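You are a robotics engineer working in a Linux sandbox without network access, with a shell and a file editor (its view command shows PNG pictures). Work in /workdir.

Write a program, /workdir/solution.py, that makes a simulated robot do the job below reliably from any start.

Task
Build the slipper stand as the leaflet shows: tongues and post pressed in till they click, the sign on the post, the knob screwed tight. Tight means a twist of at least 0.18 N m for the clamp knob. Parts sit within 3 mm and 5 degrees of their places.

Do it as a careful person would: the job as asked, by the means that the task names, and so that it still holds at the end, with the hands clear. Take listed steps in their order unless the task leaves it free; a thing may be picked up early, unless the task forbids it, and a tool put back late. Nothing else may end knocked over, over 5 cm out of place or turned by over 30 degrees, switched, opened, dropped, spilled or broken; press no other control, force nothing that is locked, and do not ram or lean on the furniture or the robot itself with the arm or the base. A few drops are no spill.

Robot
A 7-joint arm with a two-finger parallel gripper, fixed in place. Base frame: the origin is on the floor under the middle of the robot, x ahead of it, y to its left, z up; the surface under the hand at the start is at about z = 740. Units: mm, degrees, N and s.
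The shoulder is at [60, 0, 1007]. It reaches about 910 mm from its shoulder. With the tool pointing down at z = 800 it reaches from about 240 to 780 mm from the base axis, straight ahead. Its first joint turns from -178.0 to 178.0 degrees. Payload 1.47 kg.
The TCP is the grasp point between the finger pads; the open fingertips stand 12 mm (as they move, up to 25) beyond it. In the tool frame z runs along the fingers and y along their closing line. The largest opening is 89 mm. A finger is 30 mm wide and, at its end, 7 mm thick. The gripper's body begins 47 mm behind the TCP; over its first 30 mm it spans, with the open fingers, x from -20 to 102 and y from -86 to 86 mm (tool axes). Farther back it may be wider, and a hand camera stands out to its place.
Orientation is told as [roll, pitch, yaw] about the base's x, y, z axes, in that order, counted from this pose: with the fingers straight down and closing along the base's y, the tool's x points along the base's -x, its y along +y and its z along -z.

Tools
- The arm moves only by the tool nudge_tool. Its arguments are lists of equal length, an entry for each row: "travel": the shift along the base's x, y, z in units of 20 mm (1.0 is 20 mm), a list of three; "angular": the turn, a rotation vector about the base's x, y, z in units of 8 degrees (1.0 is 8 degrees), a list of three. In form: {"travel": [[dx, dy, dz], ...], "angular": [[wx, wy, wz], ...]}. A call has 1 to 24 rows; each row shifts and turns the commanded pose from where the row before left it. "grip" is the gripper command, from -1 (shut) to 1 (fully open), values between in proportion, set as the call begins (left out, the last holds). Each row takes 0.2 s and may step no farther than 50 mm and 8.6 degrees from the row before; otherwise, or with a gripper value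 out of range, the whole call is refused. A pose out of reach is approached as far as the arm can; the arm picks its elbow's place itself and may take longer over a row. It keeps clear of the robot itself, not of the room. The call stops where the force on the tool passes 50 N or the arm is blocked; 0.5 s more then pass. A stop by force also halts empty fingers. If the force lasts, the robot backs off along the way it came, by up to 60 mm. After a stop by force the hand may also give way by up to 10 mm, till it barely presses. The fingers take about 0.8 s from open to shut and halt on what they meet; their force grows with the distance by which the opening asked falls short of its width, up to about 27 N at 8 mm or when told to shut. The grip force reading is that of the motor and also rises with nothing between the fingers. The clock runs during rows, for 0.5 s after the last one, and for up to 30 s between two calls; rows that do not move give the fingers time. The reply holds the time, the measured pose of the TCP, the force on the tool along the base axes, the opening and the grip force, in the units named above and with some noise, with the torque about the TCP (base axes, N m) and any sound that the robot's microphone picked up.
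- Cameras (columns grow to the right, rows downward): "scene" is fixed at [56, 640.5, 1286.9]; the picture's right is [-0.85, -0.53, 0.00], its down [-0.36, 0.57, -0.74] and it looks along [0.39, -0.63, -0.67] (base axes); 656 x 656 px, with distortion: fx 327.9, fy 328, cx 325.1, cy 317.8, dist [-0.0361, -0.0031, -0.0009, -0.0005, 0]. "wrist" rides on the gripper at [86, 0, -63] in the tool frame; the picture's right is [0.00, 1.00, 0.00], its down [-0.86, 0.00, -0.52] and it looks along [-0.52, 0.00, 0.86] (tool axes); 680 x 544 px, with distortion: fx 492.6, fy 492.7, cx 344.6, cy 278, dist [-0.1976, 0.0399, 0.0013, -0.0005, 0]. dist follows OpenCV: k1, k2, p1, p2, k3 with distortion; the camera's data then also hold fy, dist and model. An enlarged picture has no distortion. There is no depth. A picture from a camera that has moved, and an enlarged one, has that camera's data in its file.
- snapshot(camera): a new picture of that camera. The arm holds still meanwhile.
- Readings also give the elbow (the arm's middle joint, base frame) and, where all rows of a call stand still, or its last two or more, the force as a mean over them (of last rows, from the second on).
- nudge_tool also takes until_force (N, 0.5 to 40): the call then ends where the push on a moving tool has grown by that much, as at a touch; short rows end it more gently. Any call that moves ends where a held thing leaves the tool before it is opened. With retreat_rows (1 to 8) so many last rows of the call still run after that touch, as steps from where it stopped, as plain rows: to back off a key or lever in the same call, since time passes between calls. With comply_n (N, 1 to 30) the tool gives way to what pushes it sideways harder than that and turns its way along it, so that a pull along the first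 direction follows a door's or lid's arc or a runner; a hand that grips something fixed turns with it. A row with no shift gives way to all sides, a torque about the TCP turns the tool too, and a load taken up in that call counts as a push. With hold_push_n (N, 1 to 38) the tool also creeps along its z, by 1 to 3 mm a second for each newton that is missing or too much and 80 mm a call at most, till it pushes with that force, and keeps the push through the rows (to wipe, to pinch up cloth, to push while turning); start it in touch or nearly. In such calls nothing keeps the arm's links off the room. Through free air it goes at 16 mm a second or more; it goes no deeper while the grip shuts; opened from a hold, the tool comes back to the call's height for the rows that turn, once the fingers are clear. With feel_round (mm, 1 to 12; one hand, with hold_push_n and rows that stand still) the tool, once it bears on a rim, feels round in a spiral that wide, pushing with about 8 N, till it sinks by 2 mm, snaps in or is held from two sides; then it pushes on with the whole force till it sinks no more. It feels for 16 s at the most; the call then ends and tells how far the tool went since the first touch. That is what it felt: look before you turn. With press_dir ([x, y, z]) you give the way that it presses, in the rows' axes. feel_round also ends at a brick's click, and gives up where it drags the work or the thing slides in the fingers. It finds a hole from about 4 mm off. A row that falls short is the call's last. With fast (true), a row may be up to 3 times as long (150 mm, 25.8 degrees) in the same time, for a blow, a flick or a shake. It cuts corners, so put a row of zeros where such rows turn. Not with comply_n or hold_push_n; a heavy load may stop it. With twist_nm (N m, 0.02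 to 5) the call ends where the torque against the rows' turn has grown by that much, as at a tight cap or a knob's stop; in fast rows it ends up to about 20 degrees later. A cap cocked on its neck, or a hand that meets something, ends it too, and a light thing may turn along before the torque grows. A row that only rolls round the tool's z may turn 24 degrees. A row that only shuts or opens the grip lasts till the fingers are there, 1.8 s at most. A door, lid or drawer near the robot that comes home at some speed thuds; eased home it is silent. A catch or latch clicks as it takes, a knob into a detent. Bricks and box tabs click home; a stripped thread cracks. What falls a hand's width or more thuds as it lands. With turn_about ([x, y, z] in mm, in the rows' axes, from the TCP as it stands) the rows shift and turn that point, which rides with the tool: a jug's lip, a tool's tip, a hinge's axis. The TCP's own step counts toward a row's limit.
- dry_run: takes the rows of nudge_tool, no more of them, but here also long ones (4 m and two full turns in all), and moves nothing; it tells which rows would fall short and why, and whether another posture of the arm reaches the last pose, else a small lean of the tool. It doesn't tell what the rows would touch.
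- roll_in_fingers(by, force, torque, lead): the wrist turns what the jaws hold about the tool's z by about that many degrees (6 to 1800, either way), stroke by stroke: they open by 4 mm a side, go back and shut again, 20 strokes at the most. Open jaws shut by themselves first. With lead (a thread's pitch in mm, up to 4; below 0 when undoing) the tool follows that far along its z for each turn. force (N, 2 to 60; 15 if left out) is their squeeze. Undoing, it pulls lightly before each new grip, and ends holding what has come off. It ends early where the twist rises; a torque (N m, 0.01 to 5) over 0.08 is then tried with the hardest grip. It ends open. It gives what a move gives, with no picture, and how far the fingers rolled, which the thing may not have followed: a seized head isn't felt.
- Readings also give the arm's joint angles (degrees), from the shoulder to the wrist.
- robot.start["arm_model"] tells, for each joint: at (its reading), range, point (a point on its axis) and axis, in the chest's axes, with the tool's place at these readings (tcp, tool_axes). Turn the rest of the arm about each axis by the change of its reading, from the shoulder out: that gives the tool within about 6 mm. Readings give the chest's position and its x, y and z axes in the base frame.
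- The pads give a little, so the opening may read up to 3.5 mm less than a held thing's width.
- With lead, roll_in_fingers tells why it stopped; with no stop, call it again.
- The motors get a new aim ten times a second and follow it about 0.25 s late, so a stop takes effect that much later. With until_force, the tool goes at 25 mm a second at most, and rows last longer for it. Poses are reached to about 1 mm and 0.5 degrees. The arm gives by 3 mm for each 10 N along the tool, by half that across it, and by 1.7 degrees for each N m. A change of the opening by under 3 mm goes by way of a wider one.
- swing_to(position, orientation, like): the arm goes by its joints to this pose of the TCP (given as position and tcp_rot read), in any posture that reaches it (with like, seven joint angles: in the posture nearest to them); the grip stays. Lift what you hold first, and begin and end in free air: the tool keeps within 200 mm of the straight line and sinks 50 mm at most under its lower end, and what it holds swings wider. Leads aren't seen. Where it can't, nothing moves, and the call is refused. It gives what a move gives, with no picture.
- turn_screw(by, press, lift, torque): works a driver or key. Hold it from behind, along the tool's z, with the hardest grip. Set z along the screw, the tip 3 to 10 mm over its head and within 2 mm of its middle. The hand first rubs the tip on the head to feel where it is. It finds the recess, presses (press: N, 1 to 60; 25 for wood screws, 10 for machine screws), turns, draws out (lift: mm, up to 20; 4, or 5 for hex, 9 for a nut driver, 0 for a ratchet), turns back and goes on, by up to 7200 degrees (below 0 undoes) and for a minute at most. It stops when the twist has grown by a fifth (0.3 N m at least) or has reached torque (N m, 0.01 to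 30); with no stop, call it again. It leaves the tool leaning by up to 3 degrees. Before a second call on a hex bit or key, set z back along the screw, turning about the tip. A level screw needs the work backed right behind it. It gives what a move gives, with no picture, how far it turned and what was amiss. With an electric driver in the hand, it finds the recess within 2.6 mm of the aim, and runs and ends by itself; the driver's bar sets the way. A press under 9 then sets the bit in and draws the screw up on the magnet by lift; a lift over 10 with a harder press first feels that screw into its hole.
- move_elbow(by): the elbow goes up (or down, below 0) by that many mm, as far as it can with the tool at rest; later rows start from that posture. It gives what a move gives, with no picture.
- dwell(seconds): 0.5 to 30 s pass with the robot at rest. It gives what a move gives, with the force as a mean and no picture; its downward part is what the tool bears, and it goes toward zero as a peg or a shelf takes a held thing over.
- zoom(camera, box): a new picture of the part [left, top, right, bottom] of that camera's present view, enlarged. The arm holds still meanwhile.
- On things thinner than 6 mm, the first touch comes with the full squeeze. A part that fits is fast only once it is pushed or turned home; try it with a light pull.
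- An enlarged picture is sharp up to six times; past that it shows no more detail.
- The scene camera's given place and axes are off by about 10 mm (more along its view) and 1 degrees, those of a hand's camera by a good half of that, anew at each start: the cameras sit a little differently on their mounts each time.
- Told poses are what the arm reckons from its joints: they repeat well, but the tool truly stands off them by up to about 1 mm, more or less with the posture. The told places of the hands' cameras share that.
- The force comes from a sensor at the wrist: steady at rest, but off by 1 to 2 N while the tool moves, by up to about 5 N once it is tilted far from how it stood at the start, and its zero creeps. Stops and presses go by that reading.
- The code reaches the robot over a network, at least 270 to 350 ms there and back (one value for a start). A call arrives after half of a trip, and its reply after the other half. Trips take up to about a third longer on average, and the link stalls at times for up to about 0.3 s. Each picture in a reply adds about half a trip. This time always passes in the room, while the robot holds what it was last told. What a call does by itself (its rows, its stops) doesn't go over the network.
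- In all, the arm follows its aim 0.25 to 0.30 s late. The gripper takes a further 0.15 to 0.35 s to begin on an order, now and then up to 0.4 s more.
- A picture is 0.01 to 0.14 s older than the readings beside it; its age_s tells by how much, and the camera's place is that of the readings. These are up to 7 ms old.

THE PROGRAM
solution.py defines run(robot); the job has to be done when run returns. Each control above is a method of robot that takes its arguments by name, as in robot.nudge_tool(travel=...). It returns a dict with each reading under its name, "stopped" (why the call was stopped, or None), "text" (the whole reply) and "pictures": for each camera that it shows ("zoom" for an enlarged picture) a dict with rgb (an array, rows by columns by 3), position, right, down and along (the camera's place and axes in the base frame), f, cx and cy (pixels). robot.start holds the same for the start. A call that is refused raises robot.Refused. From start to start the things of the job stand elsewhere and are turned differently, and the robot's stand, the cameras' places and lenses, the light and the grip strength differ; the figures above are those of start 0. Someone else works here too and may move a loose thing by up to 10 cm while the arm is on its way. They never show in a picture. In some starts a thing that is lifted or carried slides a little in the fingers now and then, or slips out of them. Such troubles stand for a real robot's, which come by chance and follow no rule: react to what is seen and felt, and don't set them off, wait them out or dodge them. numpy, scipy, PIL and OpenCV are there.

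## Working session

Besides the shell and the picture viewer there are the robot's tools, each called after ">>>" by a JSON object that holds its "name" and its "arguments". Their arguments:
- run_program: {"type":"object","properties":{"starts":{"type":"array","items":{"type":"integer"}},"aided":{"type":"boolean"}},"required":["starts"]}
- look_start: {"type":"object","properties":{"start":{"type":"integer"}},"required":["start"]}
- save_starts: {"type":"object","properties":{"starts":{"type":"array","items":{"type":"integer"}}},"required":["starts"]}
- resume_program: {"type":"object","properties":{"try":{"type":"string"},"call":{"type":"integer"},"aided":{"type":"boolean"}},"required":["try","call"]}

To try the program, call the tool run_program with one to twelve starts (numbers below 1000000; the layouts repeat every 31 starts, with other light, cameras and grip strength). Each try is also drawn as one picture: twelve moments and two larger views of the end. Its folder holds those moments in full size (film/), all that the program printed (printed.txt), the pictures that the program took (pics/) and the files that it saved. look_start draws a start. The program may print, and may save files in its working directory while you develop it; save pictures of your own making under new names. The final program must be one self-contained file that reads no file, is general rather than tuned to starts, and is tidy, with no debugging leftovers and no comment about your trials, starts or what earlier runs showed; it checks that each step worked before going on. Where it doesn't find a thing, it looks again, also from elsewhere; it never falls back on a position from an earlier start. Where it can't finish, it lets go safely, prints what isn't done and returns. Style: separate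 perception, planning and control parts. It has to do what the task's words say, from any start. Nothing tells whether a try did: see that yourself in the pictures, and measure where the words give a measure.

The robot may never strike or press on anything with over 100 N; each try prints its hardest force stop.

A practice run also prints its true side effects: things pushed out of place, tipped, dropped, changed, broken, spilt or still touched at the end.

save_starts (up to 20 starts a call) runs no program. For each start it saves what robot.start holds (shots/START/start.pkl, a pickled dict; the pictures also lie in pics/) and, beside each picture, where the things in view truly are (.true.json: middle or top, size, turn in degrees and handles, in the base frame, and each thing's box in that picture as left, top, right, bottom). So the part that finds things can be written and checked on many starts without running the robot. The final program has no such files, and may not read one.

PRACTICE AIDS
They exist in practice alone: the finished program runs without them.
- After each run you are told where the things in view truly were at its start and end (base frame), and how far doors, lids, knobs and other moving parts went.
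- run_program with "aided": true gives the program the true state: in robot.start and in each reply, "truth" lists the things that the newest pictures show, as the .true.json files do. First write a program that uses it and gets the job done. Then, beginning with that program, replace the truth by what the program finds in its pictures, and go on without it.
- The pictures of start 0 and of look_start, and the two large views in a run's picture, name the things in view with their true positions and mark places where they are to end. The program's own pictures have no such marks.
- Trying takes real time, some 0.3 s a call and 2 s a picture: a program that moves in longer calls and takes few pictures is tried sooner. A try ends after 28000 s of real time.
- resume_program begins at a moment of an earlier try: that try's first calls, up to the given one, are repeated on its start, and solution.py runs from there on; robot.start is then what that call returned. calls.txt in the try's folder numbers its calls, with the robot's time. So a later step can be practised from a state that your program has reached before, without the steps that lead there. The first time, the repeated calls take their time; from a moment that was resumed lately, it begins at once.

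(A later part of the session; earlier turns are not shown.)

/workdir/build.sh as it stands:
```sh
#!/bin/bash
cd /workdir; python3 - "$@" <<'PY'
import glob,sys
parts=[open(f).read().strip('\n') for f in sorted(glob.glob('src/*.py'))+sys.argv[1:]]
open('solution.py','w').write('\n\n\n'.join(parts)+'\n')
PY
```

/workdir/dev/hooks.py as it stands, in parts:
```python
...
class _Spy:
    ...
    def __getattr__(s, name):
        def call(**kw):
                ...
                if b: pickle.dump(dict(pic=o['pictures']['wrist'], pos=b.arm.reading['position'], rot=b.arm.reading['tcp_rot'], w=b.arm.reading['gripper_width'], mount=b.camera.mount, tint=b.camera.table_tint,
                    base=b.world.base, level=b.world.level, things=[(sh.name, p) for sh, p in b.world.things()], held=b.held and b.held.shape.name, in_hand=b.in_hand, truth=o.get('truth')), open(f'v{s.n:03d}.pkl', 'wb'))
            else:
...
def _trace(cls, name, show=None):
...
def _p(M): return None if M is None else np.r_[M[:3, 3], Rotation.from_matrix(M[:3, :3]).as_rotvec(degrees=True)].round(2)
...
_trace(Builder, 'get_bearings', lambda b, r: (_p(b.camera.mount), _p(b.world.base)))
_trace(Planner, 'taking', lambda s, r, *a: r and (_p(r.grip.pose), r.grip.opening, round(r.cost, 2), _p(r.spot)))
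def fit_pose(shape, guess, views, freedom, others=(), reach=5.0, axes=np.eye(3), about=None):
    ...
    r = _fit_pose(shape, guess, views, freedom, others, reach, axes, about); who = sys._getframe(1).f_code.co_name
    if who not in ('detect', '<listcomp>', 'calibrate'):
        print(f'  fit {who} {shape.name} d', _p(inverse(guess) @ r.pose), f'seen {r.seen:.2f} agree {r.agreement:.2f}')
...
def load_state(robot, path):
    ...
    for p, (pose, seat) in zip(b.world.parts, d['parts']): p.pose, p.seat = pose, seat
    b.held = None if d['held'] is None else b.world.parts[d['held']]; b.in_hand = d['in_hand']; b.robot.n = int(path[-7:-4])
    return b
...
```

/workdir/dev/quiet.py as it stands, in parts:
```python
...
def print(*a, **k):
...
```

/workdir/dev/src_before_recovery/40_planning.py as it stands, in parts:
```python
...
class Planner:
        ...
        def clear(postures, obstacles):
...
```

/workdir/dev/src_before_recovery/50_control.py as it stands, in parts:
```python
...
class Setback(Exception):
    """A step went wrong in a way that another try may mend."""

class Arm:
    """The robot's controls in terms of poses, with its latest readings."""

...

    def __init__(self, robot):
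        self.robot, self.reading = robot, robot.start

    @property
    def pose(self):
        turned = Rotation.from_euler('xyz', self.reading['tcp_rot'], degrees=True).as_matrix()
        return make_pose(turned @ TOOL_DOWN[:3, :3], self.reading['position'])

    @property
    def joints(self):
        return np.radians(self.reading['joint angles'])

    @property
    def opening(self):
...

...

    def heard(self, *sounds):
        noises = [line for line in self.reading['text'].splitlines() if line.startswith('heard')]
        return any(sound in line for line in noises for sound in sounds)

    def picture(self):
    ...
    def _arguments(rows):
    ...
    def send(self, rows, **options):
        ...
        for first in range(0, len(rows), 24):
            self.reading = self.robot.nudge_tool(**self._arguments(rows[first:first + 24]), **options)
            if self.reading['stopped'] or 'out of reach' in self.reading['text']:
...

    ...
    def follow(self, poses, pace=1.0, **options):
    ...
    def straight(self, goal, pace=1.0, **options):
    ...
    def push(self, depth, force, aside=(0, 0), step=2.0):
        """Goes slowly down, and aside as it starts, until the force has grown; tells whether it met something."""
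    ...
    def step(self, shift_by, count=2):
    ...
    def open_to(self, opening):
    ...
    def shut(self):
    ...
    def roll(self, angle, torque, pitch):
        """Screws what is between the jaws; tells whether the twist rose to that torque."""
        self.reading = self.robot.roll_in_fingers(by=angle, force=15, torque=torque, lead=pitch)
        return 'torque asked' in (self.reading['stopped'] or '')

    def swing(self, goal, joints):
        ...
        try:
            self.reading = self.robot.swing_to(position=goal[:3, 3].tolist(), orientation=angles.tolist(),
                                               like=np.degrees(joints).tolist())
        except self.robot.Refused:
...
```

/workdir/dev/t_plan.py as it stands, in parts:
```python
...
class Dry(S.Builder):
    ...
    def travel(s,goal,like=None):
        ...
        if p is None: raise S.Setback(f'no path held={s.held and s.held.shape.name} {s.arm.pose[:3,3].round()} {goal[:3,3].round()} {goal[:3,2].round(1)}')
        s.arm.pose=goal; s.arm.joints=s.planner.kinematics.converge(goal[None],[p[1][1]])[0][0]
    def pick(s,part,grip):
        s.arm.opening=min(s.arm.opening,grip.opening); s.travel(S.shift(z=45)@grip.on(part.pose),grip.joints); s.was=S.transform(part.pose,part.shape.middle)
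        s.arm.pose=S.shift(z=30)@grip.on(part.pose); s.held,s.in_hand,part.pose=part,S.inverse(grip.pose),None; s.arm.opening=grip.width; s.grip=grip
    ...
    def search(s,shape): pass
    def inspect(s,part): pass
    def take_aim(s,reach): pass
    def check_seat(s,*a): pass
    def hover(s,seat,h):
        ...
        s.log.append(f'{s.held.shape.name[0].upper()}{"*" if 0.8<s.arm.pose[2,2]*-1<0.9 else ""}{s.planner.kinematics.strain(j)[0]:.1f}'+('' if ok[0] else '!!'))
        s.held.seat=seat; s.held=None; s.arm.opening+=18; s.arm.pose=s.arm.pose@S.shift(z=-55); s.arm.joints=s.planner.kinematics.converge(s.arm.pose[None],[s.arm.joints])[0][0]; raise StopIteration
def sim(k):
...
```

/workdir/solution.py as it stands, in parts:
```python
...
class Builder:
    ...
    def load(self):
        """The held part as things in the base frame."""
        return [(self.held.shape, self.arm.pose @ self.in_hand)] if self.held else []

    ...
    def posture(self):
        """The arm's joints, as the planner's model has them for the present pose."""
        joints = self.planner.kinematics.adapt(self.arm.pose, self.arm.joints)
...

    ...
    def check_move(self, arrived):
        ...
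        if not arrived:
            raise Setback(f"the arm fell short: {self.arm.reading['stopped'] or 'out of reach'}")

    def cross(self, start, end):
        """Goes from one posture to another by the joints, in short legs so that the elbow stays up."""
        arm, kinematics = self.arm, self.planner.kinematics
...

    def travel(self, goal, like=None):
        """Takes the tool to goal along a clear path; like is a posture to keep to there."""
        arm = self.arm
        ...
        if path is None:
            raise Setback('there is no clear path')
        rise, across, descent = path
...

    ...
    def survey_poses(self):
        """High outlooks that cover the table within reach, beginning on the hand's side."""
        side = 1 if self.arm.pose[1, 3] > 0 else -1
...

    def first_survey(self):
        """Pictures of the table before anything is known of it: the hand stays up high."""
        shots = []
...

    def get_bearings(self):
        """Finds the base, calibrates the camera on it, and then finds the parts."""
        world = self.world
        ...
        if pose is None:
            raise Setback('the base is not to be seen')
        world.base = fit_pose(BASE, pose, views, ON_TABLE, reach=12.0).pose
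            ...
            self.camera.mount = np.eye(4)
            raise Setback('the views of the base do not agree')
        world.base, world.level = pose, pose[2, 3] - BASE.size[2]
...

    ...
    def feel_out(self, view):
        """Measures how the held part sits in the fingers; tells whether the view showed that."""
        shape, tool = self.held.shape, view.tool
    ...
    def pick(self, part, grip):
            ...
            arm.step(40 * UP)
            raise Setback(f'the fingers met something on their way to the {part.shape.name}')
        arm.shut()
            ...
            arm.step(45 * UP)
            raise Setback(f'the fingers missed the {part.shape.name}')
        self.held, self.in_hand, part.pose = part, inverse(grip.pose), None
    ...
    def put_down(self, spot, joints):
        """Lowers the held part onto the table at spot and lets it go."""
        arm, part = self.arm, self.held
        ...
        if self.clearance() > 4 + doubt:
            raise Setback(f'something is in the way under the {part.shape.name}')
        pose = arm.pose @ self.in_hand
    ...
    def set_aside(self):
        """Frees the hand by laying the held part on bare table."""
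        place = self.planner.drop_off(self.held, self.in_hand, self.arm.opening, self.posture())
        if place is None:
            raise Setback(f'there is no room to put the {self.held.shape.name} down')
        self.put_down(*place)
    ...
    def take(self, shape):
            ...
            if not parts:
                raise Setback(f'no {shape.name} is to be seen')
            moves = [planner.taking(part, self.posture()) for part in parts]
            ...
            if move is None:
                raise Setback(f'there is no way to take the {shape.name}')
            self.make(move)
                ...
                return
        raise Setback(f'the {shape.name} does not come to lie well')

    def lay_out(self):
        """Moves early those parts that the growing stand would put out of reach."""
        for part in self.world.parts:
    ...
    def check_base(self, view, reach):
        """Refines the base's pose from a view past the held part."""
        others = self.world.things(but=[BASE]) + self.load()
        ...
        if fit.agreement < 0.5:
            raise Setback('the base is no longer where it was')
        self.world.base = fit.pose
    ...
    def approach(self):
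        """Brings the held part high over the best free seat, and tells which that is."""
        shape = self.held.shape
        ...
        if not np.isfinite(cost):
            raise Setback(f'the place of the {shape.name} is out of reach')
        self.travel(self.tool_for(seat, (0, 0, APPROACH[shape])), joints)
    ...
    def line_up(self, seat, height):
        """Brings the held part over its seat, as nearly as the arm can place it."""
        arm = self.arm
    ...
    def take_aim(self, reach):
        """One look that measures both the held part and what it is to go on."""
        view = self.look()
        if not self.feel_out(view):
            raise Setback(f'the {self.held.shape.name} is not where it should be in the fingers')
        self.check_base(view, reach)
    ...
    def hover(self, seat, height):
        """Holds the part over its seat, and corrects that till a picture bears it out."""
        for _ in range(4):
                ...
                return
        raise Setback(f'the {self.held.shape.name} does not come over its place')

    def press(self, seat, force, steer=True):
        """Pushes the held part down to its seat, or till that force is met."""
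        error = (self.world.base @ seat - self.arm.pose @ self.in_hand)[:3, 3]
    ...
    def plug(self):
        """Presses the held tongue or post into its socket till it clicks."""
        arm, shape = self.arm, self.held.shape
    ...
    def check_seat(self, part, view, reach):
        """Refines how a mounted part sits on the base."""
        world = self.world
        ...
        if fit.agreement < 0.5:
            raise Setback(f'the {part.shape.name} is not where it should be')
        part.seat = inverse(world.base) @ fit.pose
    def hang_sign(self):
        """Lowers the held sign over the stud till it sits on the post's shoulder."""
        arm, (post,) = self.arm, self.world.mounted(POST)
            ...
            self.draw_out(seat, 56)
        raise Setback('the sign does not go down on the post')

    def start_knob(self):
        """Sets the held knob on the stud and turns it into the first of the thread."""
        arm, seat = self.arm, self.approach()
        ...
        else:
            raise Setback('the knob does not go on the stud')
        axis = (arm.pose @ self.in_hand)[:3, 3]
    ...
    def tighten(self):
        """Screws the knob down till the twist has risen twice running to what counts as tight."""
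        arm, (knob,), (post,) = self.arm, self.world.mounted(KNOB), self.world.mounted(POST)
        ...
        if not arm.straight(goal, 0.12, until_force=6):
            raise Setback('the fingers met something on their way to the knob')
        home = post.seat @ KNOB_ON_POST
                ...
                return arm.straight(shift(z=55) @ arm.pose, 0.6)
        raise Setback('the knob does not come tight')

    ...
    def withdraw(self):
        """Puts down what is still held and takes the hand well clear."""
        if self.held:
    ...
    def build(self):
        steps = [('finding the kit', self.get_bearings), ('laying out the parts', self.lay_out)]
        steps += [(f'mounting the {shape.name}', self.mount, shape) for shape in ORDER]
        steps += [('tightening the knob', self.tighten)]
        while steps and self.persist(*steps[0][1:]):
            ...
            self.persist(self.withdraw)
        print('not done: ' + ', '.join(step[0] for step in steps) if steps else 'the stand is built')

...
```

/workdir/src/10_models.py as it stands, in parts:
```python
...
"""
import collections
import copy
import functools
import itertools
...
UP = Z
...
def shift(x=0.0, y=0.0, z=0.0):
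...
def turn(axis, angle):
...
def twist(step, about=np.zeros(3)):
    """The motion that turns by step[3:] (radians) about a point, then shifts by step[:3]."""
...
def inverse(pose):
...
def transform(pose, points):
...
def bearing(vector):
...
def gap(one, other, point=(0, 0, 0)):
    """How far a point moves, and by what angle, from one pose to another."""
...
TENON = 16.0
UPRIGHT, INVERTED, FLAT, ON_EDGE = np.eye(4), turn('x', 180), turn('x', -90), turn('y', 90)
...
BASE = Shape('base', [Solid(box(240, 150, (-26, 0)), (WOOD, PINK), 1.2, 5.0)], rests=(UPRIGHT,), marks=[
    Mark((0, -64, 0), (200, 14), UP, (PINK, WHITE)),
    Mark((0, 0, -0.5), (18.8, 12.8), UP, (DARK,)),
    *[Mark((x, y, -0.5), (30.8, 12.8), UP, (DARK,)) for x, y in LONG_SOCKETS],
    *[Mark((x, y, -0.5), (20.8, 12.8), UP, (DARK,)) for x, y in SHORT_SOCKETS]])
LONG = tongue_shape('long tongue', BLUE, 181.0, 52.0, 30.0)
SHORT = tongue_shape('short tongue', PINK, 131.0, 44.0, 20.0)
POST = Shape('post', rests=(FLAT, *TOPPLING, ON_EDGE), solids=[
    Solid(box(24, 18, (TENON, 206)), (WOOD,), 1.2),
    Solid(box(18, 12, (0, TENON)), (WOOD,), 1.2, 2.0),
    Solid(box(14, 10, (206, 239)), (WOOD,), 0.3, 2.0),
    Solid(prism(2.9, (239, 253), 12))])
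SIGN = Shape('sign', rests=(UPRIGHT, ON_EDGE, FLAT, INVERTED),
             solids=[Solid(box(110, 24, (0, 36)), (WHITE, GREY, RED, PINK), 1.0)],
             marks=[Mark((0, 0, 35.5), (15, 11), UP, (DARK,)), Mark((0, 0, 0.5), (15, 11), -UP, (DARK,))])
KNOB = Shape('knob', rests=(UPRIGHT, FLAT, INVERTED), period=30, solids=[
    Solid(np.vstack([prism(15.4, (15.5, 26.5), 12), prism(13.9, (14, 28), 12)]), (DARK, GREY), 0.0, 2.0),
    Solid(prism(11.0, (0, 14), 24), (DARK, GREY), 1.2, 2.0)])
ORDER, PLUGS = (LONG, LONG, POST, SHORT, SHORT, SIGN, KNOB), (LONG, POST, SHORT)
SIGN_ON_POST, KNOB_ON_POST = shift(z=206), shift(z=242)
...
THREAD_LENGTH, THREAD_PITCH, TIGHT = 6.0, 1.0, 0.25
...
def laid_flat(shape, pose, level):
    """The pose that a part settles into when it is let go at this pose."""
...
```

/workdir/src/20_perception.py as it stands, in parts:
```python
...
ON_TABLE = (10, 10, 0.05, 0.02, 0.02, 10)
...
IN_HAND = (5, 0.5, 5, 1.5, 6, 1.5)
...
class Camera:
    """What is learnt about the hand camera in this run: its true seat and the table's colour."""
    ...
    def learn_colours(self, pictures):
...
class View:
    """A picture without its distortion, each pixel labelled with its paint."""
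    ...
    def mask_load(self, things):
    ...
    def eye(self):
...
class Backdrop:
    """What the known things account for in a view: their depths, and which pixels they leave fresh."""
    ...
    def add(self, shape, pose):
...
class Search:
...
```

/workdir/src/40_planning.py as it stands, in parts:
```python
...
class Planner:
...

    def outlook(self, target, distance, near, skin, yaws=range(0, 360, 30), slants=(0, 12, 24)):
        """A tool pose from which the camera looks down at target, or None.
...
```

View /workdir/start0/pics/000_scene.png

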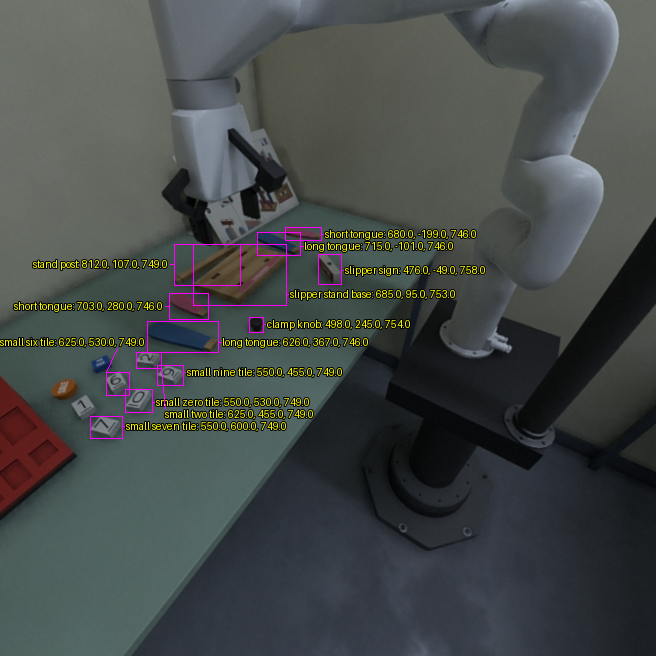

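```bash
cd /workdir; cat > src/60_job.py <<'EOF'
# ======================================================================================
# The job
# ======================================================================================

class Mover:
    """Takes the hand, with what it holds, along clear paths, and takes pictures."""

    def __init__(self, robot):
        self.robot = robot
        self.arm, self.camera = Arm(robot), Camera()
        self.world = World(level=740.0)
        self.planner = Planner(Kinematics(robot.start), self.world)
        self.held, self.in_hand = None, None

    def load(self):
        """The held part as things in the base frame."""
        return [(self.held.shape, self.arm.pose @ self.in_hand)] if self.held else []

    def skin(self):
        carried = [transform(self.in_hand, self.held.shape.skin)] if self.held else []
        return np.vstack([hand_skin(self.arm.opening), *carried])

    def posture(self):
        """The arm's joints, as the planner's model has them for the present pose."""
        joints = self.planner.kinematics.adapt(self.arm.pose, self.arm.joints, ease=False)
        return self.arm.joints if joints is None else joints

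    def check_hold(self):
        if self.held and self.arm.dropped:
            part, self.held = self.held, None
            part.lose(self.arm.pose @ self.in_hand)
            raise Setback(f'the {part.shape.name} slipped out of the fingers')

    def check_move(self, arrived):
        self.check_hold()
        if not arrived:
            raise Setback(f"the arm fell short: {self.arm.reading['stopped'] or 'out of reach'}")

    def cross(self, start, end):
        """Goes from one posture to another by the joints, in short legs so that the elbow stays up."""
        arm, kinematics = self.arm, self.planner.kinematics
        legs = int(np.degrees(np.abs(end - start).max()) / 60) + 1
        for before, after in itertools.pairwise(np.linspace(start, end, legs + 1)):
            poses = kinematics.forward(np.linspace(before, after, 12))[0]
            arrived = arm.swing(poses[-1], after)
            self.check_move(arm.follow([arm.pose, *poses[1:]]) if arrived is None else arrived)

    def travel(self, goal, like=None):
        """Takes the tool to goal along a clear path; like is a posture to keep to there."""
        arm = self.arm
        path = self.planner.path(arm.pose, self.posture(), goal, self.skin(), like)
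        if path is None:
            raise NoPath('there is no clear path')
        rise, across, descent = path
        if len(rise):
            self.check_move(arm.follow([arm.pose, *rise]))
        for start, end in itertools.pairwise(across):
            self.cross(start, end)
        if len(descent) > 1:
            self.check_move(arm.follow([arm.pose, *descent]))

    def look(self):
        picture = self.arm.picture()
        self.check_hold()
        return View(self.camera, picture, self.arm.pose, self.arm.opening)

    def look_from(self, poses):
        """Views past the held part from those of the tool poses that can be reached."""
        views = []
        for pose in poses:
            if pose is not None:
                with contextlib.suppress(NoPath):
                    self.travel(pose)
                    views.append(self.look().mask_load(self.load()))
        return views

    def look_round(self, target, distance, sides):
        """Views of a point from several sides, each given by its yaw from the robot's line and its slants."""
        return self.look_from(self.planner.outlook(target, distance, self.posture(), self.skin(), slants,
                                                   [bearing(target) + yaw + play for play in (-20, 0, 20)])
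                              for yaw, slants in sides)


class Scout(Mover):
    """Keeps the picture of the world true: finds the kit, and finds again what has moved or fallen."""

    def survey_poses(self):
        """High outlooks that cover the table within reach, beginning on the hand's side."""
        side = 1 if self.arm.pose[1, 3] > 0 else -1
        round_trip = [(450, 34), (630, 30), (630, 0), (630, -30), (450, -34), (450, 0)]
        return [turn('z', side * azimuth) @ shift(radius, 0, self.world.level + 385) @ turn('z', 180) @ turn('y', 36) @ TOOL_DOWN
                for radius, azimuth in round_trip]

    def first_survey(self):
        """Pictures of the table before anything is known of it: the hand stays up high."""
        shots = []
        for goal in self.survey_poses():
            self.cross(self.arm.joints, self.planner.kinematics.solve(goal, self.arm.joints))
            shots.append((self.arm.picture(), self.arm.pose, self.arm.opening))
        self.camera.learn_colours([shot[0] for shot in shots])
        return [View(self.camera, *shot) for shot in shots]

    def get_bearings(self):
        """Finds the base, calibrates the camera on it, and then finds the parts."""
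        world = self.world
        views = self.first_survey()
        self.locate_base(views)
        self.find_parts(views)
        views += self.look_round(world.base[:3, 3], 270, [(100, (0, 12, 24)), (260, (0, 12, 24)), (180, (26,)), (180, (-14,))])
        pose, good_views = calibrate(self.camera, world.base, views)
        if good_views < 4:
            self.camera.mount = np.eye(4)
            raise Setback('the views of the base do not agree')
        world.base, world.level = pose, pose[2, 3] - BASE.size[2]
        self.find_parts(views)

    def locate_base(self, views):
        pose = find_base(views, self.world.level)
        if pose is None:
            raise Setback('the base is not to be seen')
        self.world.base = fit_pose(BASE, pose, views, ON_TABLE, reach=12.0).pose

    def find_parts(self, views):
        """Finds the parts as they are laid out, and maps the rest of the table afresh."""
        world = self.world
        backdrops = [Backdrop(view, [(BASE, world.base)]) for view in views]
        for shape in (LONG, SHORT, POST, SIGN, KNOB):
            poses = iter(detect(backdrops, shape, world.level))
            for part in world.loose(shape):
                part.pose = next(poses, None)
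                for backdrop in backdrops if part.pose is not None else ():
                    backdrop.add(shape, part.pose)
        world.cells[:] = world.UNSEEN
        world.map_table(views)

    def backdrops(self, views, but):
        return [Backdrop(view, self.world.things(but=[but])) for view in views]

    def survey(self):
        """Looks the whole table over again; whatever is no longer in its place counts as lost."""
        world = self.world
        views = self.look_from(self.survey_poses())
        if not views:
            raise Setback('there is no way to an outlook')
        if fit_pose(BASE, world.base, views, ON_TABLE, world.things(but=[BASE]), reach=1.5).agreement < 0.6:
            self.locate_base(views)
        for part in world.parts:
            if part.pose is not None:
                match = paint_match(self.backdrops(views, part), part.shape, part.pose)
                if match is not None and match < 0.65:
                    part.lose(part.pose)
        world.map_table(views)
        return views

    def lost_parts(self):
        return [part for part in self.world.parts if part is not self.held and self.world.pose_of(part) is None]

    def likely_places(self, part, views):
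        """Where a lost part may be: at a seat close to where it was lost, or where the views hint at it."""
        shape, world = part.shape, self.world
        poses = [world.base @ seat for seat in world.free_seats(shape) if part.lost_near is not None
                 and np.linalg.norm(transform(world.base @ seat, shape.middle) - part.lost_near) < 80]
        poses += [pose for _, pose in Search(shape, self.backdrops(views, part), world).candidates()]
        return [transform(pose, shape.middle) for pose in distinct(shape, poses, 80)[:3]]

    def search(self, part, views):
        """Looks for a lost part where it is likely to be, and then for more hints from closer by."""
        if any(self.inspect(part, place) for place in self.likely_places(part, views)):
            return
        places = [] if part.lost_near is None else [part.lost_near]
        places += [transform(turn('z', azimuth), (radius, 0, 0)) for radius in (380, 580, 780) for azimuth in (-44, -22, 0, 22, 44)]
        views = self.look_from(self.planner.outlook(np.r_[place[:2], self.world.level], 340, self.posture(), self.skin())
                               for place in places)
        self.world.map_table(views)
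        any(self.inspect(part, place) for place in self.likely_places(part, views))

    def inspect(self, part, place):
        """Looks at a place from all round, and tells whether the part is there, however it lies."""
        shape, world = part.shape, self.world
        views = self.look_round(place, 320, [(yaw, (31, 20, 12)) for yaw in (60, 180, 300)] + [(180, (0, -12))])
        if len(views) < 2:
            return False
        backdrops = self.backdrops(views, part)
        seats = world.free_seats(shape)[::len(shape.alike)]
        hints = [world.base @ seat @ shift(z=height) for seat in seats for height in (0, 8, 16, 33)]
        pose = Search(shape, backdrops, world).best_pose(hints + detect(backdrops, shape, world.level)[:1])
        if pose is None:
            return False
        if shape is SIGN and not word_upright(backdrops, pose):
            pose = pose @ shift(z=SIGN.size[2]) @ INVERTED
        part.pose = pose
        if shape not in PLUGS and world.seat_at(shape, pose, 3 if shape is SIGN else 9, 5 if shape is SIGN else 20) is not None:
            part.pose, part.seat = None, inverse(world.base) @ pose
        world.map_table(views)
        return True

    def sight(self, part, view):
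        """Refines the pose of a loose part from close by, and makes sure that it is still there."""
        shape, (backdrop,) = part.shape, self.backdrops([view], part)
        fit = fit_pose(shape, part.pose, [view], ON_TABLE, backdrop.things, reach=7.0)
        match, share = overlap(backdrop, shape, part.pose)
        if fit.agreement > 0.5 and overlap(backdrop, shape, fit.pose)[0] > max(0.65, match - 0.05):
            part.pose = fit.pose
        elif match < 0.75 and share > 0.1:
            part.lose(part.pose)
            raise Setback(f'the {shape.name} is no longer where it was')
        self.world.map_table([view])

    def feel_out(self, view):
        """Measures how the held part sits in the fingers; tells whether the view showed that."""
        shape, tool, best = self.held.shape, view.tool, (0.45, None)
        pads = transform(tool, (0, 0, 15))
        for reach, swing in ((4.0, 0), (12.0, 0), (8.0, 10), (8.0, -10), (8.0, 20), (8.0, -20)):
            guess = twist(np.r_[0, 0, 0, np.radians(swing) * tool[:3, 1]], pads) @ tool @ self.in_hand
            fit = fit_pose(shape, guess, [view], IN_HAND, reach=reach, axes=tool[:3, :3], about=pads)
            best = max(best, (fit.agreement - 0.1 * bool(swing), fit.pose), key=lambda entry: entry[0])
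            if best[0] > 0.75:
                break
        if best[1] is None:
            return False
        self.in_hand = inverse(tool) @ best[1]
        slope = Rotation.align_vectors([-Z], [self.in_hand[:3, 2]])[0]
        if shape is KNOB and np.degrees(slope.magnitude()) < 4:
            self.in_hand[:3, :3] = slope.as_matrix() @ self.in_hand[:3, :3]
        return True

    def check_base(self, view, reach):
        """Refines the base's pose from a view past the held part."""
        others = self.world.things(but=[BASE]) + self.load()
        fit = fit_pose(BASE, self.world.base, [view], (2, 2, 0.5, 0.05, 0.05, 0.5), others, reach)
        if fit.agreement < 0.5:
            raise Setback('the base is no longer where it was')
        self.world.base = fit.pose

    def check_seat(self, part, views, reach, freedom=(0.7, 0.7, 0.5, 1, 1, 1.5)):
        """Refines how a mounted part sits on the base."""
        world = self.world
        pose = world.pose_of(part)
        fit = fit_pose(part.shape, pose, views, freedom, world.things(but=[part]) + self.load(), reach, about=pose[:3, 3])
        if fit.agreement < 0.5:
            if part.shape not in PLUGS:
                part.lose(pose)
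            raise Setback(f'the {part.shape.name} is not where it should be')
        part.seat = inverse(world.base) @ fit.pose


class Handler(Scout):
    """Picks parts up and lays them down, till one is held in a grip fit for mounting."""

    def grasp(self, part, grip):
        """Shuts the fingers on a part; tells the force that the hand felt before that."""
        arm = self.arm
        if arm.opening > grip.opening + 3:
            arm.open_to(grip.opening)
        out = way_out(grip.on(part.pose))
        self.travel(shift(*45 * out) @ grip.on(part.pose), grip.joints)
        if arm.opening < grip.opening - 3:
            arm.open_to(grip.opening)
        self.sight(part, self.look())
        goal = grip.on(part.pose)
        self.check_move(arm.straight(shift(*30 * out) @ goal, 0.6))
        free = arm.force
        if not arm.straight(goal, 0.12, until_force=5):
            self.give_up(part, grip, 'the fingers met something on their way to')
        arm.shut()
        if abs(arm.opening - grip.width) > 4:
            self.give_up(part, grip, 'the fingers missed')
        self.held, self.in_hand = part, inverse(grip.pose)
        return free

    def give_up(self, part, grip, why):
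        """Backs out of a grip that has failed, and keeps from trying it again."""
        goal, self.held = grip.on(part.pose), None
        self.arm.open_to(grip.opening)
        self.arm.step(45 * way_out(goal), count=4)
        self.planner.shunned.append(goal)
        part.lose(part.pose)
        raise Setback(f'{why} the {part.shape.name}')

    def pick(self, part, grip):
        arm = self.arm
        self.grasp(part, grip)
        lifted = arm.straight(shift(z=30) @ arm.pose, 0.15, until_force=12)
        self.check_hold()
        if not lifted:
            self.give_up(part, grip, 'something holds down')
        part.pose = None

    def clearance(self, skin):
        return transform(self.arm.pose, skin)[:, 2].min() - self.world.level

    def put_down(self, spot, joints):
        """Lowers the held part onto the table at spot and lets it go."""
        arm, part = self.arm, self.held
        self.travel(shift(z=35) @ spot @ inverse(self.in_hand), joints)
        view = self.look()
        doubt = 2.5 if self.feel_out(view) else 30.0
        self.world.map_table([view], self.load())
        arm.push(self.clearance(self.skin()) + doubt, 3.0, step=4.0)
        self.check_hold()
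        if self.clearance(self.skin()) > 4 + doubt:
            raise Setback(f'something is in the way under the {part.shape.name}')
        lacking = -self.clearance(hand_skin(arm.opening + RELEASE))
        if lacking > 1:
            arm.step(lacking * UP)
        pose = arm.pose @ self.in_hand
        arm.open_to(arm.opening + RELEASE)
        self.held, part.pose = None, laid_flat(part.shape, pose, self.world.level)
        arm.straight(shift(*45 * way_out(arm.pose)) @ arm.pose, 0.6)
        if doubt > 10 or gap(pose, part.pose)[1] > 12:
            part.lose(pose)
            self.inspect(part, part.lost_near)

    def set_aside(self):
        """Frees the hand by laying the held part on bare table."""
        place = self.planner.drop_off(self.held, self.in_hand, self.arm.opening, self.posture())
        if place is None:
            raise Setback(f'there is no room to put the {self.held.shape.name} down')
        self.put_down(*place)

    def make(self, move):
        self.pick(move.part, move.grip)
        if move.spot is not None:
            self.put_down(move.spot, move.joints)

    def take(self, shape):
        """Gets a part of this shape into a grip fit for mounting, by way of free spots if need be."""
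        planner = self.planner
        for _ in range(8):
            parts = [part for part in self.world.loose(shape) if part.pose is not None]
            if not parts:
                raise Setback(f'no {shape.name} is to be seen')
            moves = list(filter(None, (planner.taking(part, self.posture()) for part in parts)))
            moves = moves or list(filter(None, (planner.clearing(part, self.posture()) for part in parts)))
            if not moves:
                parts[0].lose(parts[0].pose)
                raise Setback(f'there is no way to take the {shape.name}')
            self.make(min(moves, key=lambda move: move.cost))
            if self.held:
                return
        raise Setback(f'the {shape.name} does not come to lie well')

    def lay_out(self):
        """Moves early those parts that the growing stand would put out of reach."""
        for part in self.world.parts:
            world, double = self.world.just_before(part)
            later = Planner(self.planner.kinematics, world)
            if part.pose is not None and later.taking(double, self.posture()) is None:
                finals, obstacles = later.final_grips(part.shape), later.obstacles([double], 8.0)
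                move = self.planner.relay(part, self.posture(), finals, obstacles, berth=110)
                if move:
                    self.make(move)


class Fitter(Handler):
    """Mounts the parts on the stand."""

    def tool_for(self, seat, height=0.0):
        """The tool's pose when the held part is that high over seat."""
        return self.world.base @ seat @ shift(z=height) @ inverse(self.in_hand)

    def height_over(self, seat):
        return self.arm.pose[2, 3] - self.tool_for(seat)[2, 3]

    def is_over(self, seat, height, distance, angle):
        return np.less(gap(self.arm.pose @ self.in_hand, self.world.base @ seat @ shift(z=height)), (distance, angle)).all()

    def take_aim(self, reach):
        """One look that measures both the held part and what it is to go on."""
        view = self.look()
        if not self.feel_out(view):
            raise Setback(f'the {self.held.shape.name} is not where it should be in the fingers')
        self.check_base(view, reach)
        return view

    def approach(self):
        """Brings the held part high over the best free seat, and tells which that is."""
        shape = self.held.shape
        seat, joints, cost = self.planner.best_seat(shape, self.in_hand, self.arm.opening, self.posture())
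        if not np.isfinite(cost):
            raise Setback(f'the place of the {shape.name} is out of reach')
        self.travel(self.tool_for(seat, APPROACH[shape]), joints)
        self.take_aim(6.0)
        return seat

    def line_up(self, seat, height):
        """Brings the held part over its seat, as nearly as the arm can place it."""
        arm = self.arm
        if not self.planner.obstacles(sideways=0.0).hand_clear(self.tool_for(seat)[None], hand_skin(arm.opening))[0]:
            raise Setback(f'the {self.held.shape.name} has slid too far in the fingers')
        for _ in range(3):
            if not arm.straight(self.tool_for(seat, height), 0.5, until_force=8):
                arm.step(10 * UP)
            self.check_hold()
            if self.is_over(seat, height, 2.5, 1.0):
                return

    def hover(self, seat, height):
        """Holds the part over its seat, and corrects that till a picture bears it out."""
        for _ in range(4):
            self.line_up(seat, height)
            self.take_aim(2.5)
            if self.is_over(seat, height, 3.0, 1.5):
                return
        raise Setback(f'the {self.held.shape.name} does not come over its place')

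    def press(self, seat, force, steer=True):
        """Pushes the held part down to its seat, or till that force is met."""
        error = (self.world.base @ seat - self.arm.pose @ self.in_hand)[:3, 3]
        self.arm.push(max(-error[2], 0) + 0.3 * force, force, error[:2] * steer)
        self.check_hold()

    def feel_round(self, radius, force):
        self.arm.feel_round(radius, force)
        self.check_hold()

    def draw_out(self, seat, height):
        self.arm.straight(shift(z=height - self.height_over(seat)) @ self.arm.pose, 0.1, until_force=8)
        self.check_hold()

    def let_go(self, seat):
        part = self.held
        self.arm.open_to(self.arm.opening + RELEASE)
        self.held, part.pose, part.seat = None, None, seat
        self.arm.straight(self.arm.pose @ shift(z=-55), 0.6)

    def push_home(self, seat, free):
        """Presses on a part that is in its socket; tells whether it clicks, or else stands a light pull."""
        arm = self.arm
        self.press(seat, 13.0, steer=False)
        if arm.clicked:
            return True
        arm.step((3 + 0.3 * (arm.force - free)[2]) * UP)
        self.check_hold()
        fast = (free - arm.force)[2] > 2.5 and self.height_over(seat) < 7
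        if fast:
            arm.step(-3 * UP)
        return fast

    def plug(self):
        """Presses the held tongue or post into its socket till it clicks."""
        arm, seat, height = self.arm, self.approach(), TENON + 6
        for _ in range(5):
            self.hover(seat, height)
            free, arm.clicked = arm.force, False
            self.press(seat @ shift(y=0.5), 6.0)
            if not arm.clicked and self.height_over(seat) > TENON - 3.5:
                self.feel_round(3, 10)
            if arm.clicked or (self.height_over(seat) < TENON - 3.5 and self.push_home(seat, free)):
                return self.let_go(seat)
            self.draw_out(seat, height)
        raise Setback(f'the {self.held.shape.name} does not click in')

    def plug_standing(self, part, seat):
        """Presses home a tongue or post that has fallen into its socket; if it won't click, keeps it in hand."""
        ranked = self.planner.rank_grips(part, mounting_grips(part.shape), self.posture())
        if not ranked:
            raise Setback(f'there is no way to take the {part.shape.name}')
        free = self.grasp(part, ranked[0][1])
        seat, part.pose, self.arm.clicked = seat @ ranked[0][1].onset, None, False
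        if self.push_home(seat, free):
            return self.let_go(seat)
        self.draw_out(seat, APPROACH[part.shape])

    def hang_sign(self):
        """Lowers the held sign over the stud till it sits on the post's shoulder."""
        arm, (post,) = self.arm, self.world.mounted(POST)
        on_post = inverse(post.seat) @ self.approach()
        beside = min((arm.pose @ shift(-25, side) for side in (45, -45)), key=lambda pose: np.hypot(*pose[:2, 3]))
        if arm.straight(beside, 0.5):
            self.check_seat(post, [self.take_aim(3.0)], 5.0)
        self.check_hold()
        seat = post.seat @ on_post
        for _ in range(4):
            self.hover(seat, 56)
            self.press(seat, 5.0)
            if self.height_over(seat) > 25:
                self.feel_round(4, 8)
            if 2.5 < self.height_over(seat) < 30:
                self.press(seat, 10.0, steer=False)
            if self.height_over(seat) < 2.5:
                return self.let_go(seat)
            self.draw_out(seat, 56)
        raise Setback('the sign does not go down on the post')

    def start_knob(self):
        """Sets the held knob on the stud and turns it into the first of the thread."""
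        arm, seat = self.arm, self.approach()
        for _ in range(5):
            self.hover(seat, 24)
            self.press(seat, 4.0)
            if self.height_over(seat) > THREAD_LENGTH + 2.5:
                self.feel_round(3, 6)
            if self.height_over(seat) < THREAD_LENGTH + 2.5:
                break
            self.draw_out(seat, 24)
        else:
            raise Setback('the knob does not go on the stud')
        axis = (arm.pose @ self.in_hand)[:3, 3]
        angles = np.radians(np.linspace(0, np.clip(150 - np.degrees(arm.joints[6]), 5, 90), 10))
        arm.follow([twist(np.r_[0, 0, 0, -angle * UP], axis) @ arm.pose for angle in angles], hold_push_n=3, twist_nm=0.1)
        self.check_hold()
        knob, pose = self.held, arm.pose @ self.in_hand
        arm.open_to(arm.opening + RELEASE)
        self.held, knob.seat = None, inverse(self.world.base) @ laid_flat(KNOB, pose, pose[2, 3])

    def reach_knob(self, knob):
        """Brings the open fingers round the head of the mounted knob."""
        arm = self.arm
        goals = [grip.on(self.world.pose_of(knob)) for grip in mounting_grips(KNOB)]
        goal = min(goals, key=lambda pose: gap(pose, arm.pose)[1])
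        if gap(goal, arm.pose)[0] > 12:
            arm.open_to(KNOB.size[0] + RELEASE)
            joints, costs = self.planner.postures(goals, self.planner.obstacles(but=[knob]), PALM_SKIN, self.posture(), lift=45)
            grip = mounting_grips(KNOB)[costs.argmin()]
            self.travel(shift(z=45) @ goals[costs.argmin()], joints[costs.argmin()])
            self.check_seat(knob, [self.look()], 5.0)
            goal = grip.on(self.world.pose_of(knob))
        if not arm.straight(goal, 0.12, until_force=6):
            raise Setback('the fingers met something on their way to the knob')

    def tighten(self):
        """Screws the knob down till the twist has risen twice running to what counts as tight."""
        arm, (knob,), (post,) = self.arm, self.world.mounted(KNOB), self.world.mounted(POST)
        self.reach_knob(knob)
        home = post.seat @ KNOB_ON_POST
        for _ in range(7):
            tight, rolled = arm.roll(720, TIGHT, THREAD_PITCH)
            knob.seat[2, 3] = max(home[2, 3], knob.seat[2, 3] - rolled / 360 * THREAD_PITCH)
            if tight and rolled < 20:
                return arm.straight(shift(z=55) @ arm.pose, 0.6)
        raise Setback('the knob does not come tight')

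    def mount(self, shape):
        world, to_do = self.world, len(self.world.loose(shape))
        for part in world.loose(shape) if shape in PLUGS and not self.held else ():
            seat = None if part.pose is None else world.seat_at(shape, part.pose, TENON - 2, 15)
            if seat is not None and not self.held:
                self.plug_standing(part, seat)
        if len(world.loose(shape)) == to_do:
            if not self.held:
                self.take(shape)
            {SIGN: self.hang_sign, KNOB: self.start_knob}.get(shape, self.plug)()


class Builder(Fitter):
    """Takes the leaflet's steps in order; after a setback it finds out how things stand and goes on from there."""

    def __init__(self, robot):
        super().__init__(robot)
        self.done = set()

    def steps_left(self):
        """The steps still to take, each as its name and its action."""
        steps = [('finding the kit', self.get_bearings), ('laying out the parts', self.lay_out)]
        steps = [step for step in steps if step[0] not in self.done]
        steps += [(f'mounting the {part.shape.name}', functools.partial(self.mount, part.shape))
                  for part in self.world.parts if part.seat is None]
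        return steps + [step for step in [('tightening the knob', self.tighten)] if step[0] not in self.done]

    def back_off(self):
        self.arm.straight(shift(z=60) @ self.arm.pose, 0.3, until_force=15)
        self.check_hold()

    def recover(self):
        """Backs off, looks everything over, frees the hand and finds what is lost."""
        self.back_off()
        if self.camera.calibrated:
            views = self.survey()
            lost = self.lost_parts()
            if self.held:
                self.set_aside()
                views = self.survey() if lost else views
            for part in lost:
                self.search(part, views)

    def withdraw(self):
        """Puts down what is still held and takes the hand well clear."""
        for _ in range(3):
            try:
                if self.held:
                    self.set_aside()
                return self.travel(self.survey_poses()[-1])
            except Setback:
                with contextlib.suppress(Setback):
                    self.back_off()

    def build(self):
        setbacks, unsettled = collections.Counter(), False
        while (steps := self.steps_left()) and setbacks[len(steps)] < 10:
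            name, action = steps[0]
            try:
                if unsettled:
                    self.recover()
                else:
                    action()
                    self.done.add(name)
                unsettled = False
            except Setback as setback:
                print(f'setback while {name}: {setback}')
                setbacks[len(steps)] += 1
                unsettled = True
        if self.camera.calibrated:
            self.withdraw()
        print('not done: ' + ', '.join(name for name, _ in steps) if steps else 'the stand is built')


def run(robot):
    Builder(robot).build()
EOF
python3 - <<'EOF'
import re
def sub(f,a,b):
    s=open(f).read(); assert s.count(a)==1,(f,a,s.count(a)); open(f,'w').write(s.replace(a,b))
sub('src/10_models.py','import collections\n','import collections\nimport contextlib\n')
sub('src/40_planning.py',"skin, yaws=range(0, 360, 30), slants=(0, 12, 24)):","skin, slants=(0, 12, 24), yaws=range(0, 360, 30)):")
c='src/50_control.py'
sub(c,'''class Arm:
''','''class NoPath(Setback):
    """The planner knows no clear way to a pose."""


class Arm:
''')
sub(c,'''        self.robot, self.reading = robot, robot.start
''','''        self.robot, self.reading = robot, robot.start
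        self.clicked = False
''')
sub(c,'''    def heard(self, *sounds):
        noises = [line for line in self.reading['text'].splitlines() if line.startswith('heard')]
        return any(sound in line for line in noises for sound in sounds)
''','''    @property
    def dropped(self):
        """Whether the fingers have shut on nothing."""
        return self.opening < 4.5

    def _note(self, reading):
        self.reading = reading
        noises = [line for line in reading['text'].splitlines() if line.startswith('heard')]
        self.clicked |= any('snap' in line or 'click' in line for line in noises)
''')
sub(c,"self.reading = self.robot.nudge_tool(**self._arguments(rows[first:first + 24]), **options)","self._note(self.robot.nudge_tool(**self._arguments(rows[first:first + 24]), **options))")
sub(c,'''tells whether the twist rose to that torque."""
        self.reading = self.robot.roll_in_fingers(by=angle, force=15, torque=torque, lead=pitch)
        return 'torque asked' in (self.reading['stopped'] or '')''','''tells whether the twist rose to that torque, and the angle rolled."""
        self._note(self.robot.roll_in_fingers(by=angle, force=15, torque=torque, lead=pitch))
        return 'torque asked' in (self.reading['stopped'] or ''), abs(self.reading['fingers rolled'])''')
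sub(c,'''            self.reading = self.robot.swing_to(position=goal[:3, 3].tolist(), orientation=angles.tolist(),
                                               like=np.degrees(joints).tolist())''','''            self._note(self.robot.swing_to(position=goal[:3, 3].tolist(), orientation=angles.tolist(),
                                           like=np.degrees(joints).tolist()))''')
EOF
./build.sh; python3 -c "import solution"; grep -h -i -E "left|thud|slip" runs/019_start43/log.txt runs/016_start33/*.txt | cut -c1-400 | head; grep -h -A3 -B2 -E "left the" runs/019_start43/log.txt | cut -c1-260 | head -30
```

```text
   #38 nudge5  t: 84.9 [761.2, -243.1, 796.7] [0.1, 15.2, -179.7] mf: [-0.18, 0.28, -0.05] w: 0.0 g: 12.1 q: [-20.5, 56.6, 0.3, 64.0, 7.0, 45.4, -25.0] stopped in row 5: the held thing left the tool; the commanded pose is now the measured one STOPPED
setback: the long tongue slipped out of the fingers
   #133 nudge5  t: 276.7 [534.4, 203.6, 797.3] [0.1, 48.0, -35.4] mf: [1.69, -0.47, -0.02] w: 0.0 g: 12.8 q: [3.6, 48.8, 7.4, 80.1, 26.8, 88.3, -144.2] stopped in row 5: the held thing left the tool; the commanded pose is now the measured one STOPPED
setback: the long tongue slipped out of the fingers
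   #325 swing0  t: 660.1 [581.3, -139.8, 980.4] [0.1, -0.2, 76.2] force: [0.2, 0.0, -0.2] w: 0.0 g: 18.3 q: [-13.5, 13.0, -1.8, 98.5, 0.6, 68.6, 88.3] heard: thud stopped: the held thing left the tool; the commanded pose is now the measured one STOPPED
setback: the sign slipped out of the fingers
   #326 nudge8 {'until_force': 15} t: 661.1 [581.0, -139.8, 980.0] [0.1, -0.2, 76.3] force: [-0.2, -0.2, -0.2] w: 0.0 g: 17.7 q: [-13.5, 13.0, -1.8, 98.6, 0.6, 68.6, 88.3] stopped in row 1: the held thing left the tool; the commanded pose is now the measured one STOPPED
   #66 nudge15  t: 170.5 [600.2, -44.6, 929.8] [-0.9, -41.8, 6.3] mf: [-0.15, 0.35, 1.03] w: 0.0 g: 15.7 q: [-19.9, 2.3, 21.9, 135.6, 67.4, 1.5, 108.8] stopped in row 15: the held thing left the tool; the commanded pose is now the measured one STOPPED
setback: the long tongue slipped out of the fingers
   #36 nudge9 {'until_force': 5} t: 80.4 [761.2, -243.0, 766.6] [0.1, 15.1, -179.7] mf: [-0.06, 0.31, -0.2] w: 78.1 q: [-20.5, 59.6, 0.4, 63.7, 7.2, 42.7, -25.4] 
   #37 nudge1 {'grip': -1.0} t: 82.5 [761.3, -243.2, 766.8] [0.1, 15.2, -179.7] mf: [-0.07, 0.42, 0.01] w: 52.0 g: 21.9 q: [-20.5, 59.5, 0.4, 63.8, 7.2, 42.6, -25.4] 
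   #38 nudge5  t: 84.9 [761.2, -243.1, 796.7] [0.1, 15.2, -179.7] mf: [-0.18, 0.28, -0.05] w: 0.0 g: 12.1 q: [-20.5, 56.6, 0.3, 64.0, 7.0, 45.4, -25.0] stopped in row 5: the held thing left the tool; the commanded pose is now the measured one STOPPED
setback: the long tongue slipped out of the fingers
== recover  at call 38
   #39 nudge8 {'until_force': 15} t: 88.5 [761.4, -243.2, 857.0] [0.1, 15.2, -179.7] mf: [-0.21, 0.3, 0.25] w: 0.0 g: 11.6 q: [-20.5, 52.2, 0.0, 61.7, 6.6, 52.0, -24.2] 
--
   #131 nudge9 {'until_force': 5} t: 272.4 [534.0, 203.2, 767.5] [0.1, 48.1, -35.4] mf: [1.87, -0.6, -0.04] w: 78.4 q: [4.1, 51.9, 6.9, 79.6, 26.8, 86.0, -145.5] 
   #132 nudge1 {'grip': -1.0} t: 274.6 [534.0, 203.2, 767.6] [0.1, 48.1, -35.4] mf: [1.8, -0.7, -0.04] w: 52.0 g: 22.2 q: [4.1, 51.9, 6.9, 79.6, 26.9, 86.0, -145.6] 
   #133 nudge5  t: 276.7 [534.4, 203.6, 797.3] [0.1, 48.0, -35.4] mf: [1.69, -0.47, -0.02] w: 0.0 g: 12.8 q: [3.6, 48.8, 7.4, 80.1, 26.8, 88.3, -144.2] stopped in row 5: the held thing left the tool; the commanded pose is now the measured one STOPPED
setback: the long tongue slipped out of the fingers
== recover  at call 133
   #134 nudge8 {'until_force': 15} t: 280.4 [533.9, 203.7, 857.1] [0.1, 48.0, -35.4] mf: [1.68, -0.6, 0.02] w: 0.0 g: 12.4 q: [2.7, 43.4, 8.4, 79.4, 26.8, 93.6, -141.1] 
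--
   #324 nudge5  t: 657.5 [599.3, -334.9, 809.2] [0.0, -0.1, 89.5] mf: [0.05, 0.05, -0.75] w: 24.0 g: 21.4 q: [-30.4, 41.8, -1.9, 83.4, 1.6, 54.8, 57.7] 
== hang_sign  at call 324
   #325 swing0  t: 660.1 [581.3, -139.8, 980.4] [0.1, -0.2, 76.2] force: [0.2, 0.0, -0.2] w: 0.0 g: 18.3 q: [-13.5, 13.0, -1.8, 98.5, 0.6, 68.6, 88.3] heard: thud stopped: the held thing left the tool; the commanded pose is now the measured one STOPPED
setback: the sign slipped out of the fingers
== recover  at call 325
   #326 nudge8 {'until_force': 15} t: 661.1 [581.0, -139.8, 980.0] [0.1, -0.2, 76.3] force: [-0.2, -0.2, -0.2] w: 0.0 g: 17.7 q: [-13.5, 13.0, -1.8, 98.6, 0.6, 68.6, 88.3] stopped in row 1: the held thing left the tool; the commanded pose is now the measured o
   #327 swing0  t: 664.0 [486.1, -217.3, 1076.1] [-12.7, 12.7, 109.8] force: [-0.2, 0.2, 0.0] w: 0.0 g: 18.2 q: [-24.6, -14.1, -2.5, 119.5, 0.2, 56.8, 41.6] 
   #328 swing0  t: 665.9 [373.4, -251.3, 1125.1] [0.2, 35.8, 146.2] force: [-0.7, -0.6, -0.7] w: 0.0 g: 17.8 q: [-34.7, -41.5, -4.2, 140.9, -0.1, 44.7, -4.8] 
   #329 snap
```

```bash
cd /workdir; python3 - <<'EOF'
def sub(f,a,b):
    s=open(f).read(); assert s.count(a)==1,(f,a,s.count(a)); open(f,'w').write(s.replace(a,b))
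sub('src/60_job.py','''            part.lose(self.arm.pose @ self.in_hand)
''','''            part.lose(self.arm.pose @ self.in_hand)
            self.arm.open_to(RELEASE)
''')
h='dev/hooks.py'
sub(h,"_trace(Planner, 'taking'","_trace(Builder, 'inspect', lambda b, r, part, place: (part.shape.name, place.round(), r, _p(b.world.pose_of(part)), None if b.world.pose_of(part) is None else transform(b.world.pose_of(part), part.shape.middle).round(1)))\n_trace(Builder, 'survey', lambda b, r: [p.shape.name for p in b.lost_parts()])\n_trace(Planner, 'clearing', lambda s, r, *a: r and r.part.shape.name)\n_trace(Planner, 'taking'")
sub(h,"if who not in ('detect', '<listcomp>', 'calibrate'):","if who not in ('detect', '<listcomp>', 'calibrate', 'best_pose'):")
sub(h,"things=[(sh.name, p) for sh, p in b.world.things()],","things=[(sh.name, p) for sh, p in b.world.things()], parts=[(p.pose, p.seat) for p in b.world.parts],")
sub(h,"b.in_hand = d['in_hand']; b.robot.n","b.in_hand = d['in_hand']; b.done = {'finding the kit', 'laying out the parts'}; b.robot.n")
t='dev/t_plan.py'
sub(t,"[p[1][1]])","[p[1][-1]])")
sub(t,"    def inspect(s,part): pass\n","    def inspect(s,*a): pass\n    def check_hold(s): pass\n")
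sub(t,"s.travel(S.shift(z=45)@grip.on(part.pose),grip.joints)","s.travel(S.shift(*45*S.way_out(grip.on(part.pose)))@grip.on(part.pose),grip.joints)")
sub(t,"s.arm.opening+=18","s.arm.opening+=16")
EOF
./build.sh; cd dev; time OMP_NUM_THREADS=1 python3 t_plan.py 2>&1 | tail -40
```

```text
multiprocessing.pool.RemoteTraceback: 
"""
Traceback (most recent call last):
  File "/workdir/dev/t_plan.py", line 61, in sim
    b.lay_out()
    ~~~~~~~~~^^
  File "/workdir/solution.py", line 1868, in lay_out
    if part.pose is not None and later.taking(double, self.posture()) is None:
                                 ~~~~~~~~~~~~^^^^^^^^^^^^^^^^^^^^^^^^
  File "/workdir/solution.py", line 1267, in taking
    finals = self.final_grips(part.shape)
  File "/workdir/solution.py", line 1222, in final_grips
    grip.cost += self.best_seat(shape, inverse(grip.pose), grip.width)[2]
    ^^^^^^^^^
AttributeError: 'NoneType' object has no attribute 'cost'
"""

The above exception was the direct cause of the following exception:

Traceback (most recent call last):
  File "/workdir/dev/t_plan.py", line 71, in <module>
    with Pool(2) as P: R=P.map(sim,ks,1)
                         ~~~~~^^^^^^^^^^
AttributeError: 'NoneType' object has no attribute 'cost'
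real	1m30.396s
user	2m53.509s
sys	0m3.993s
```

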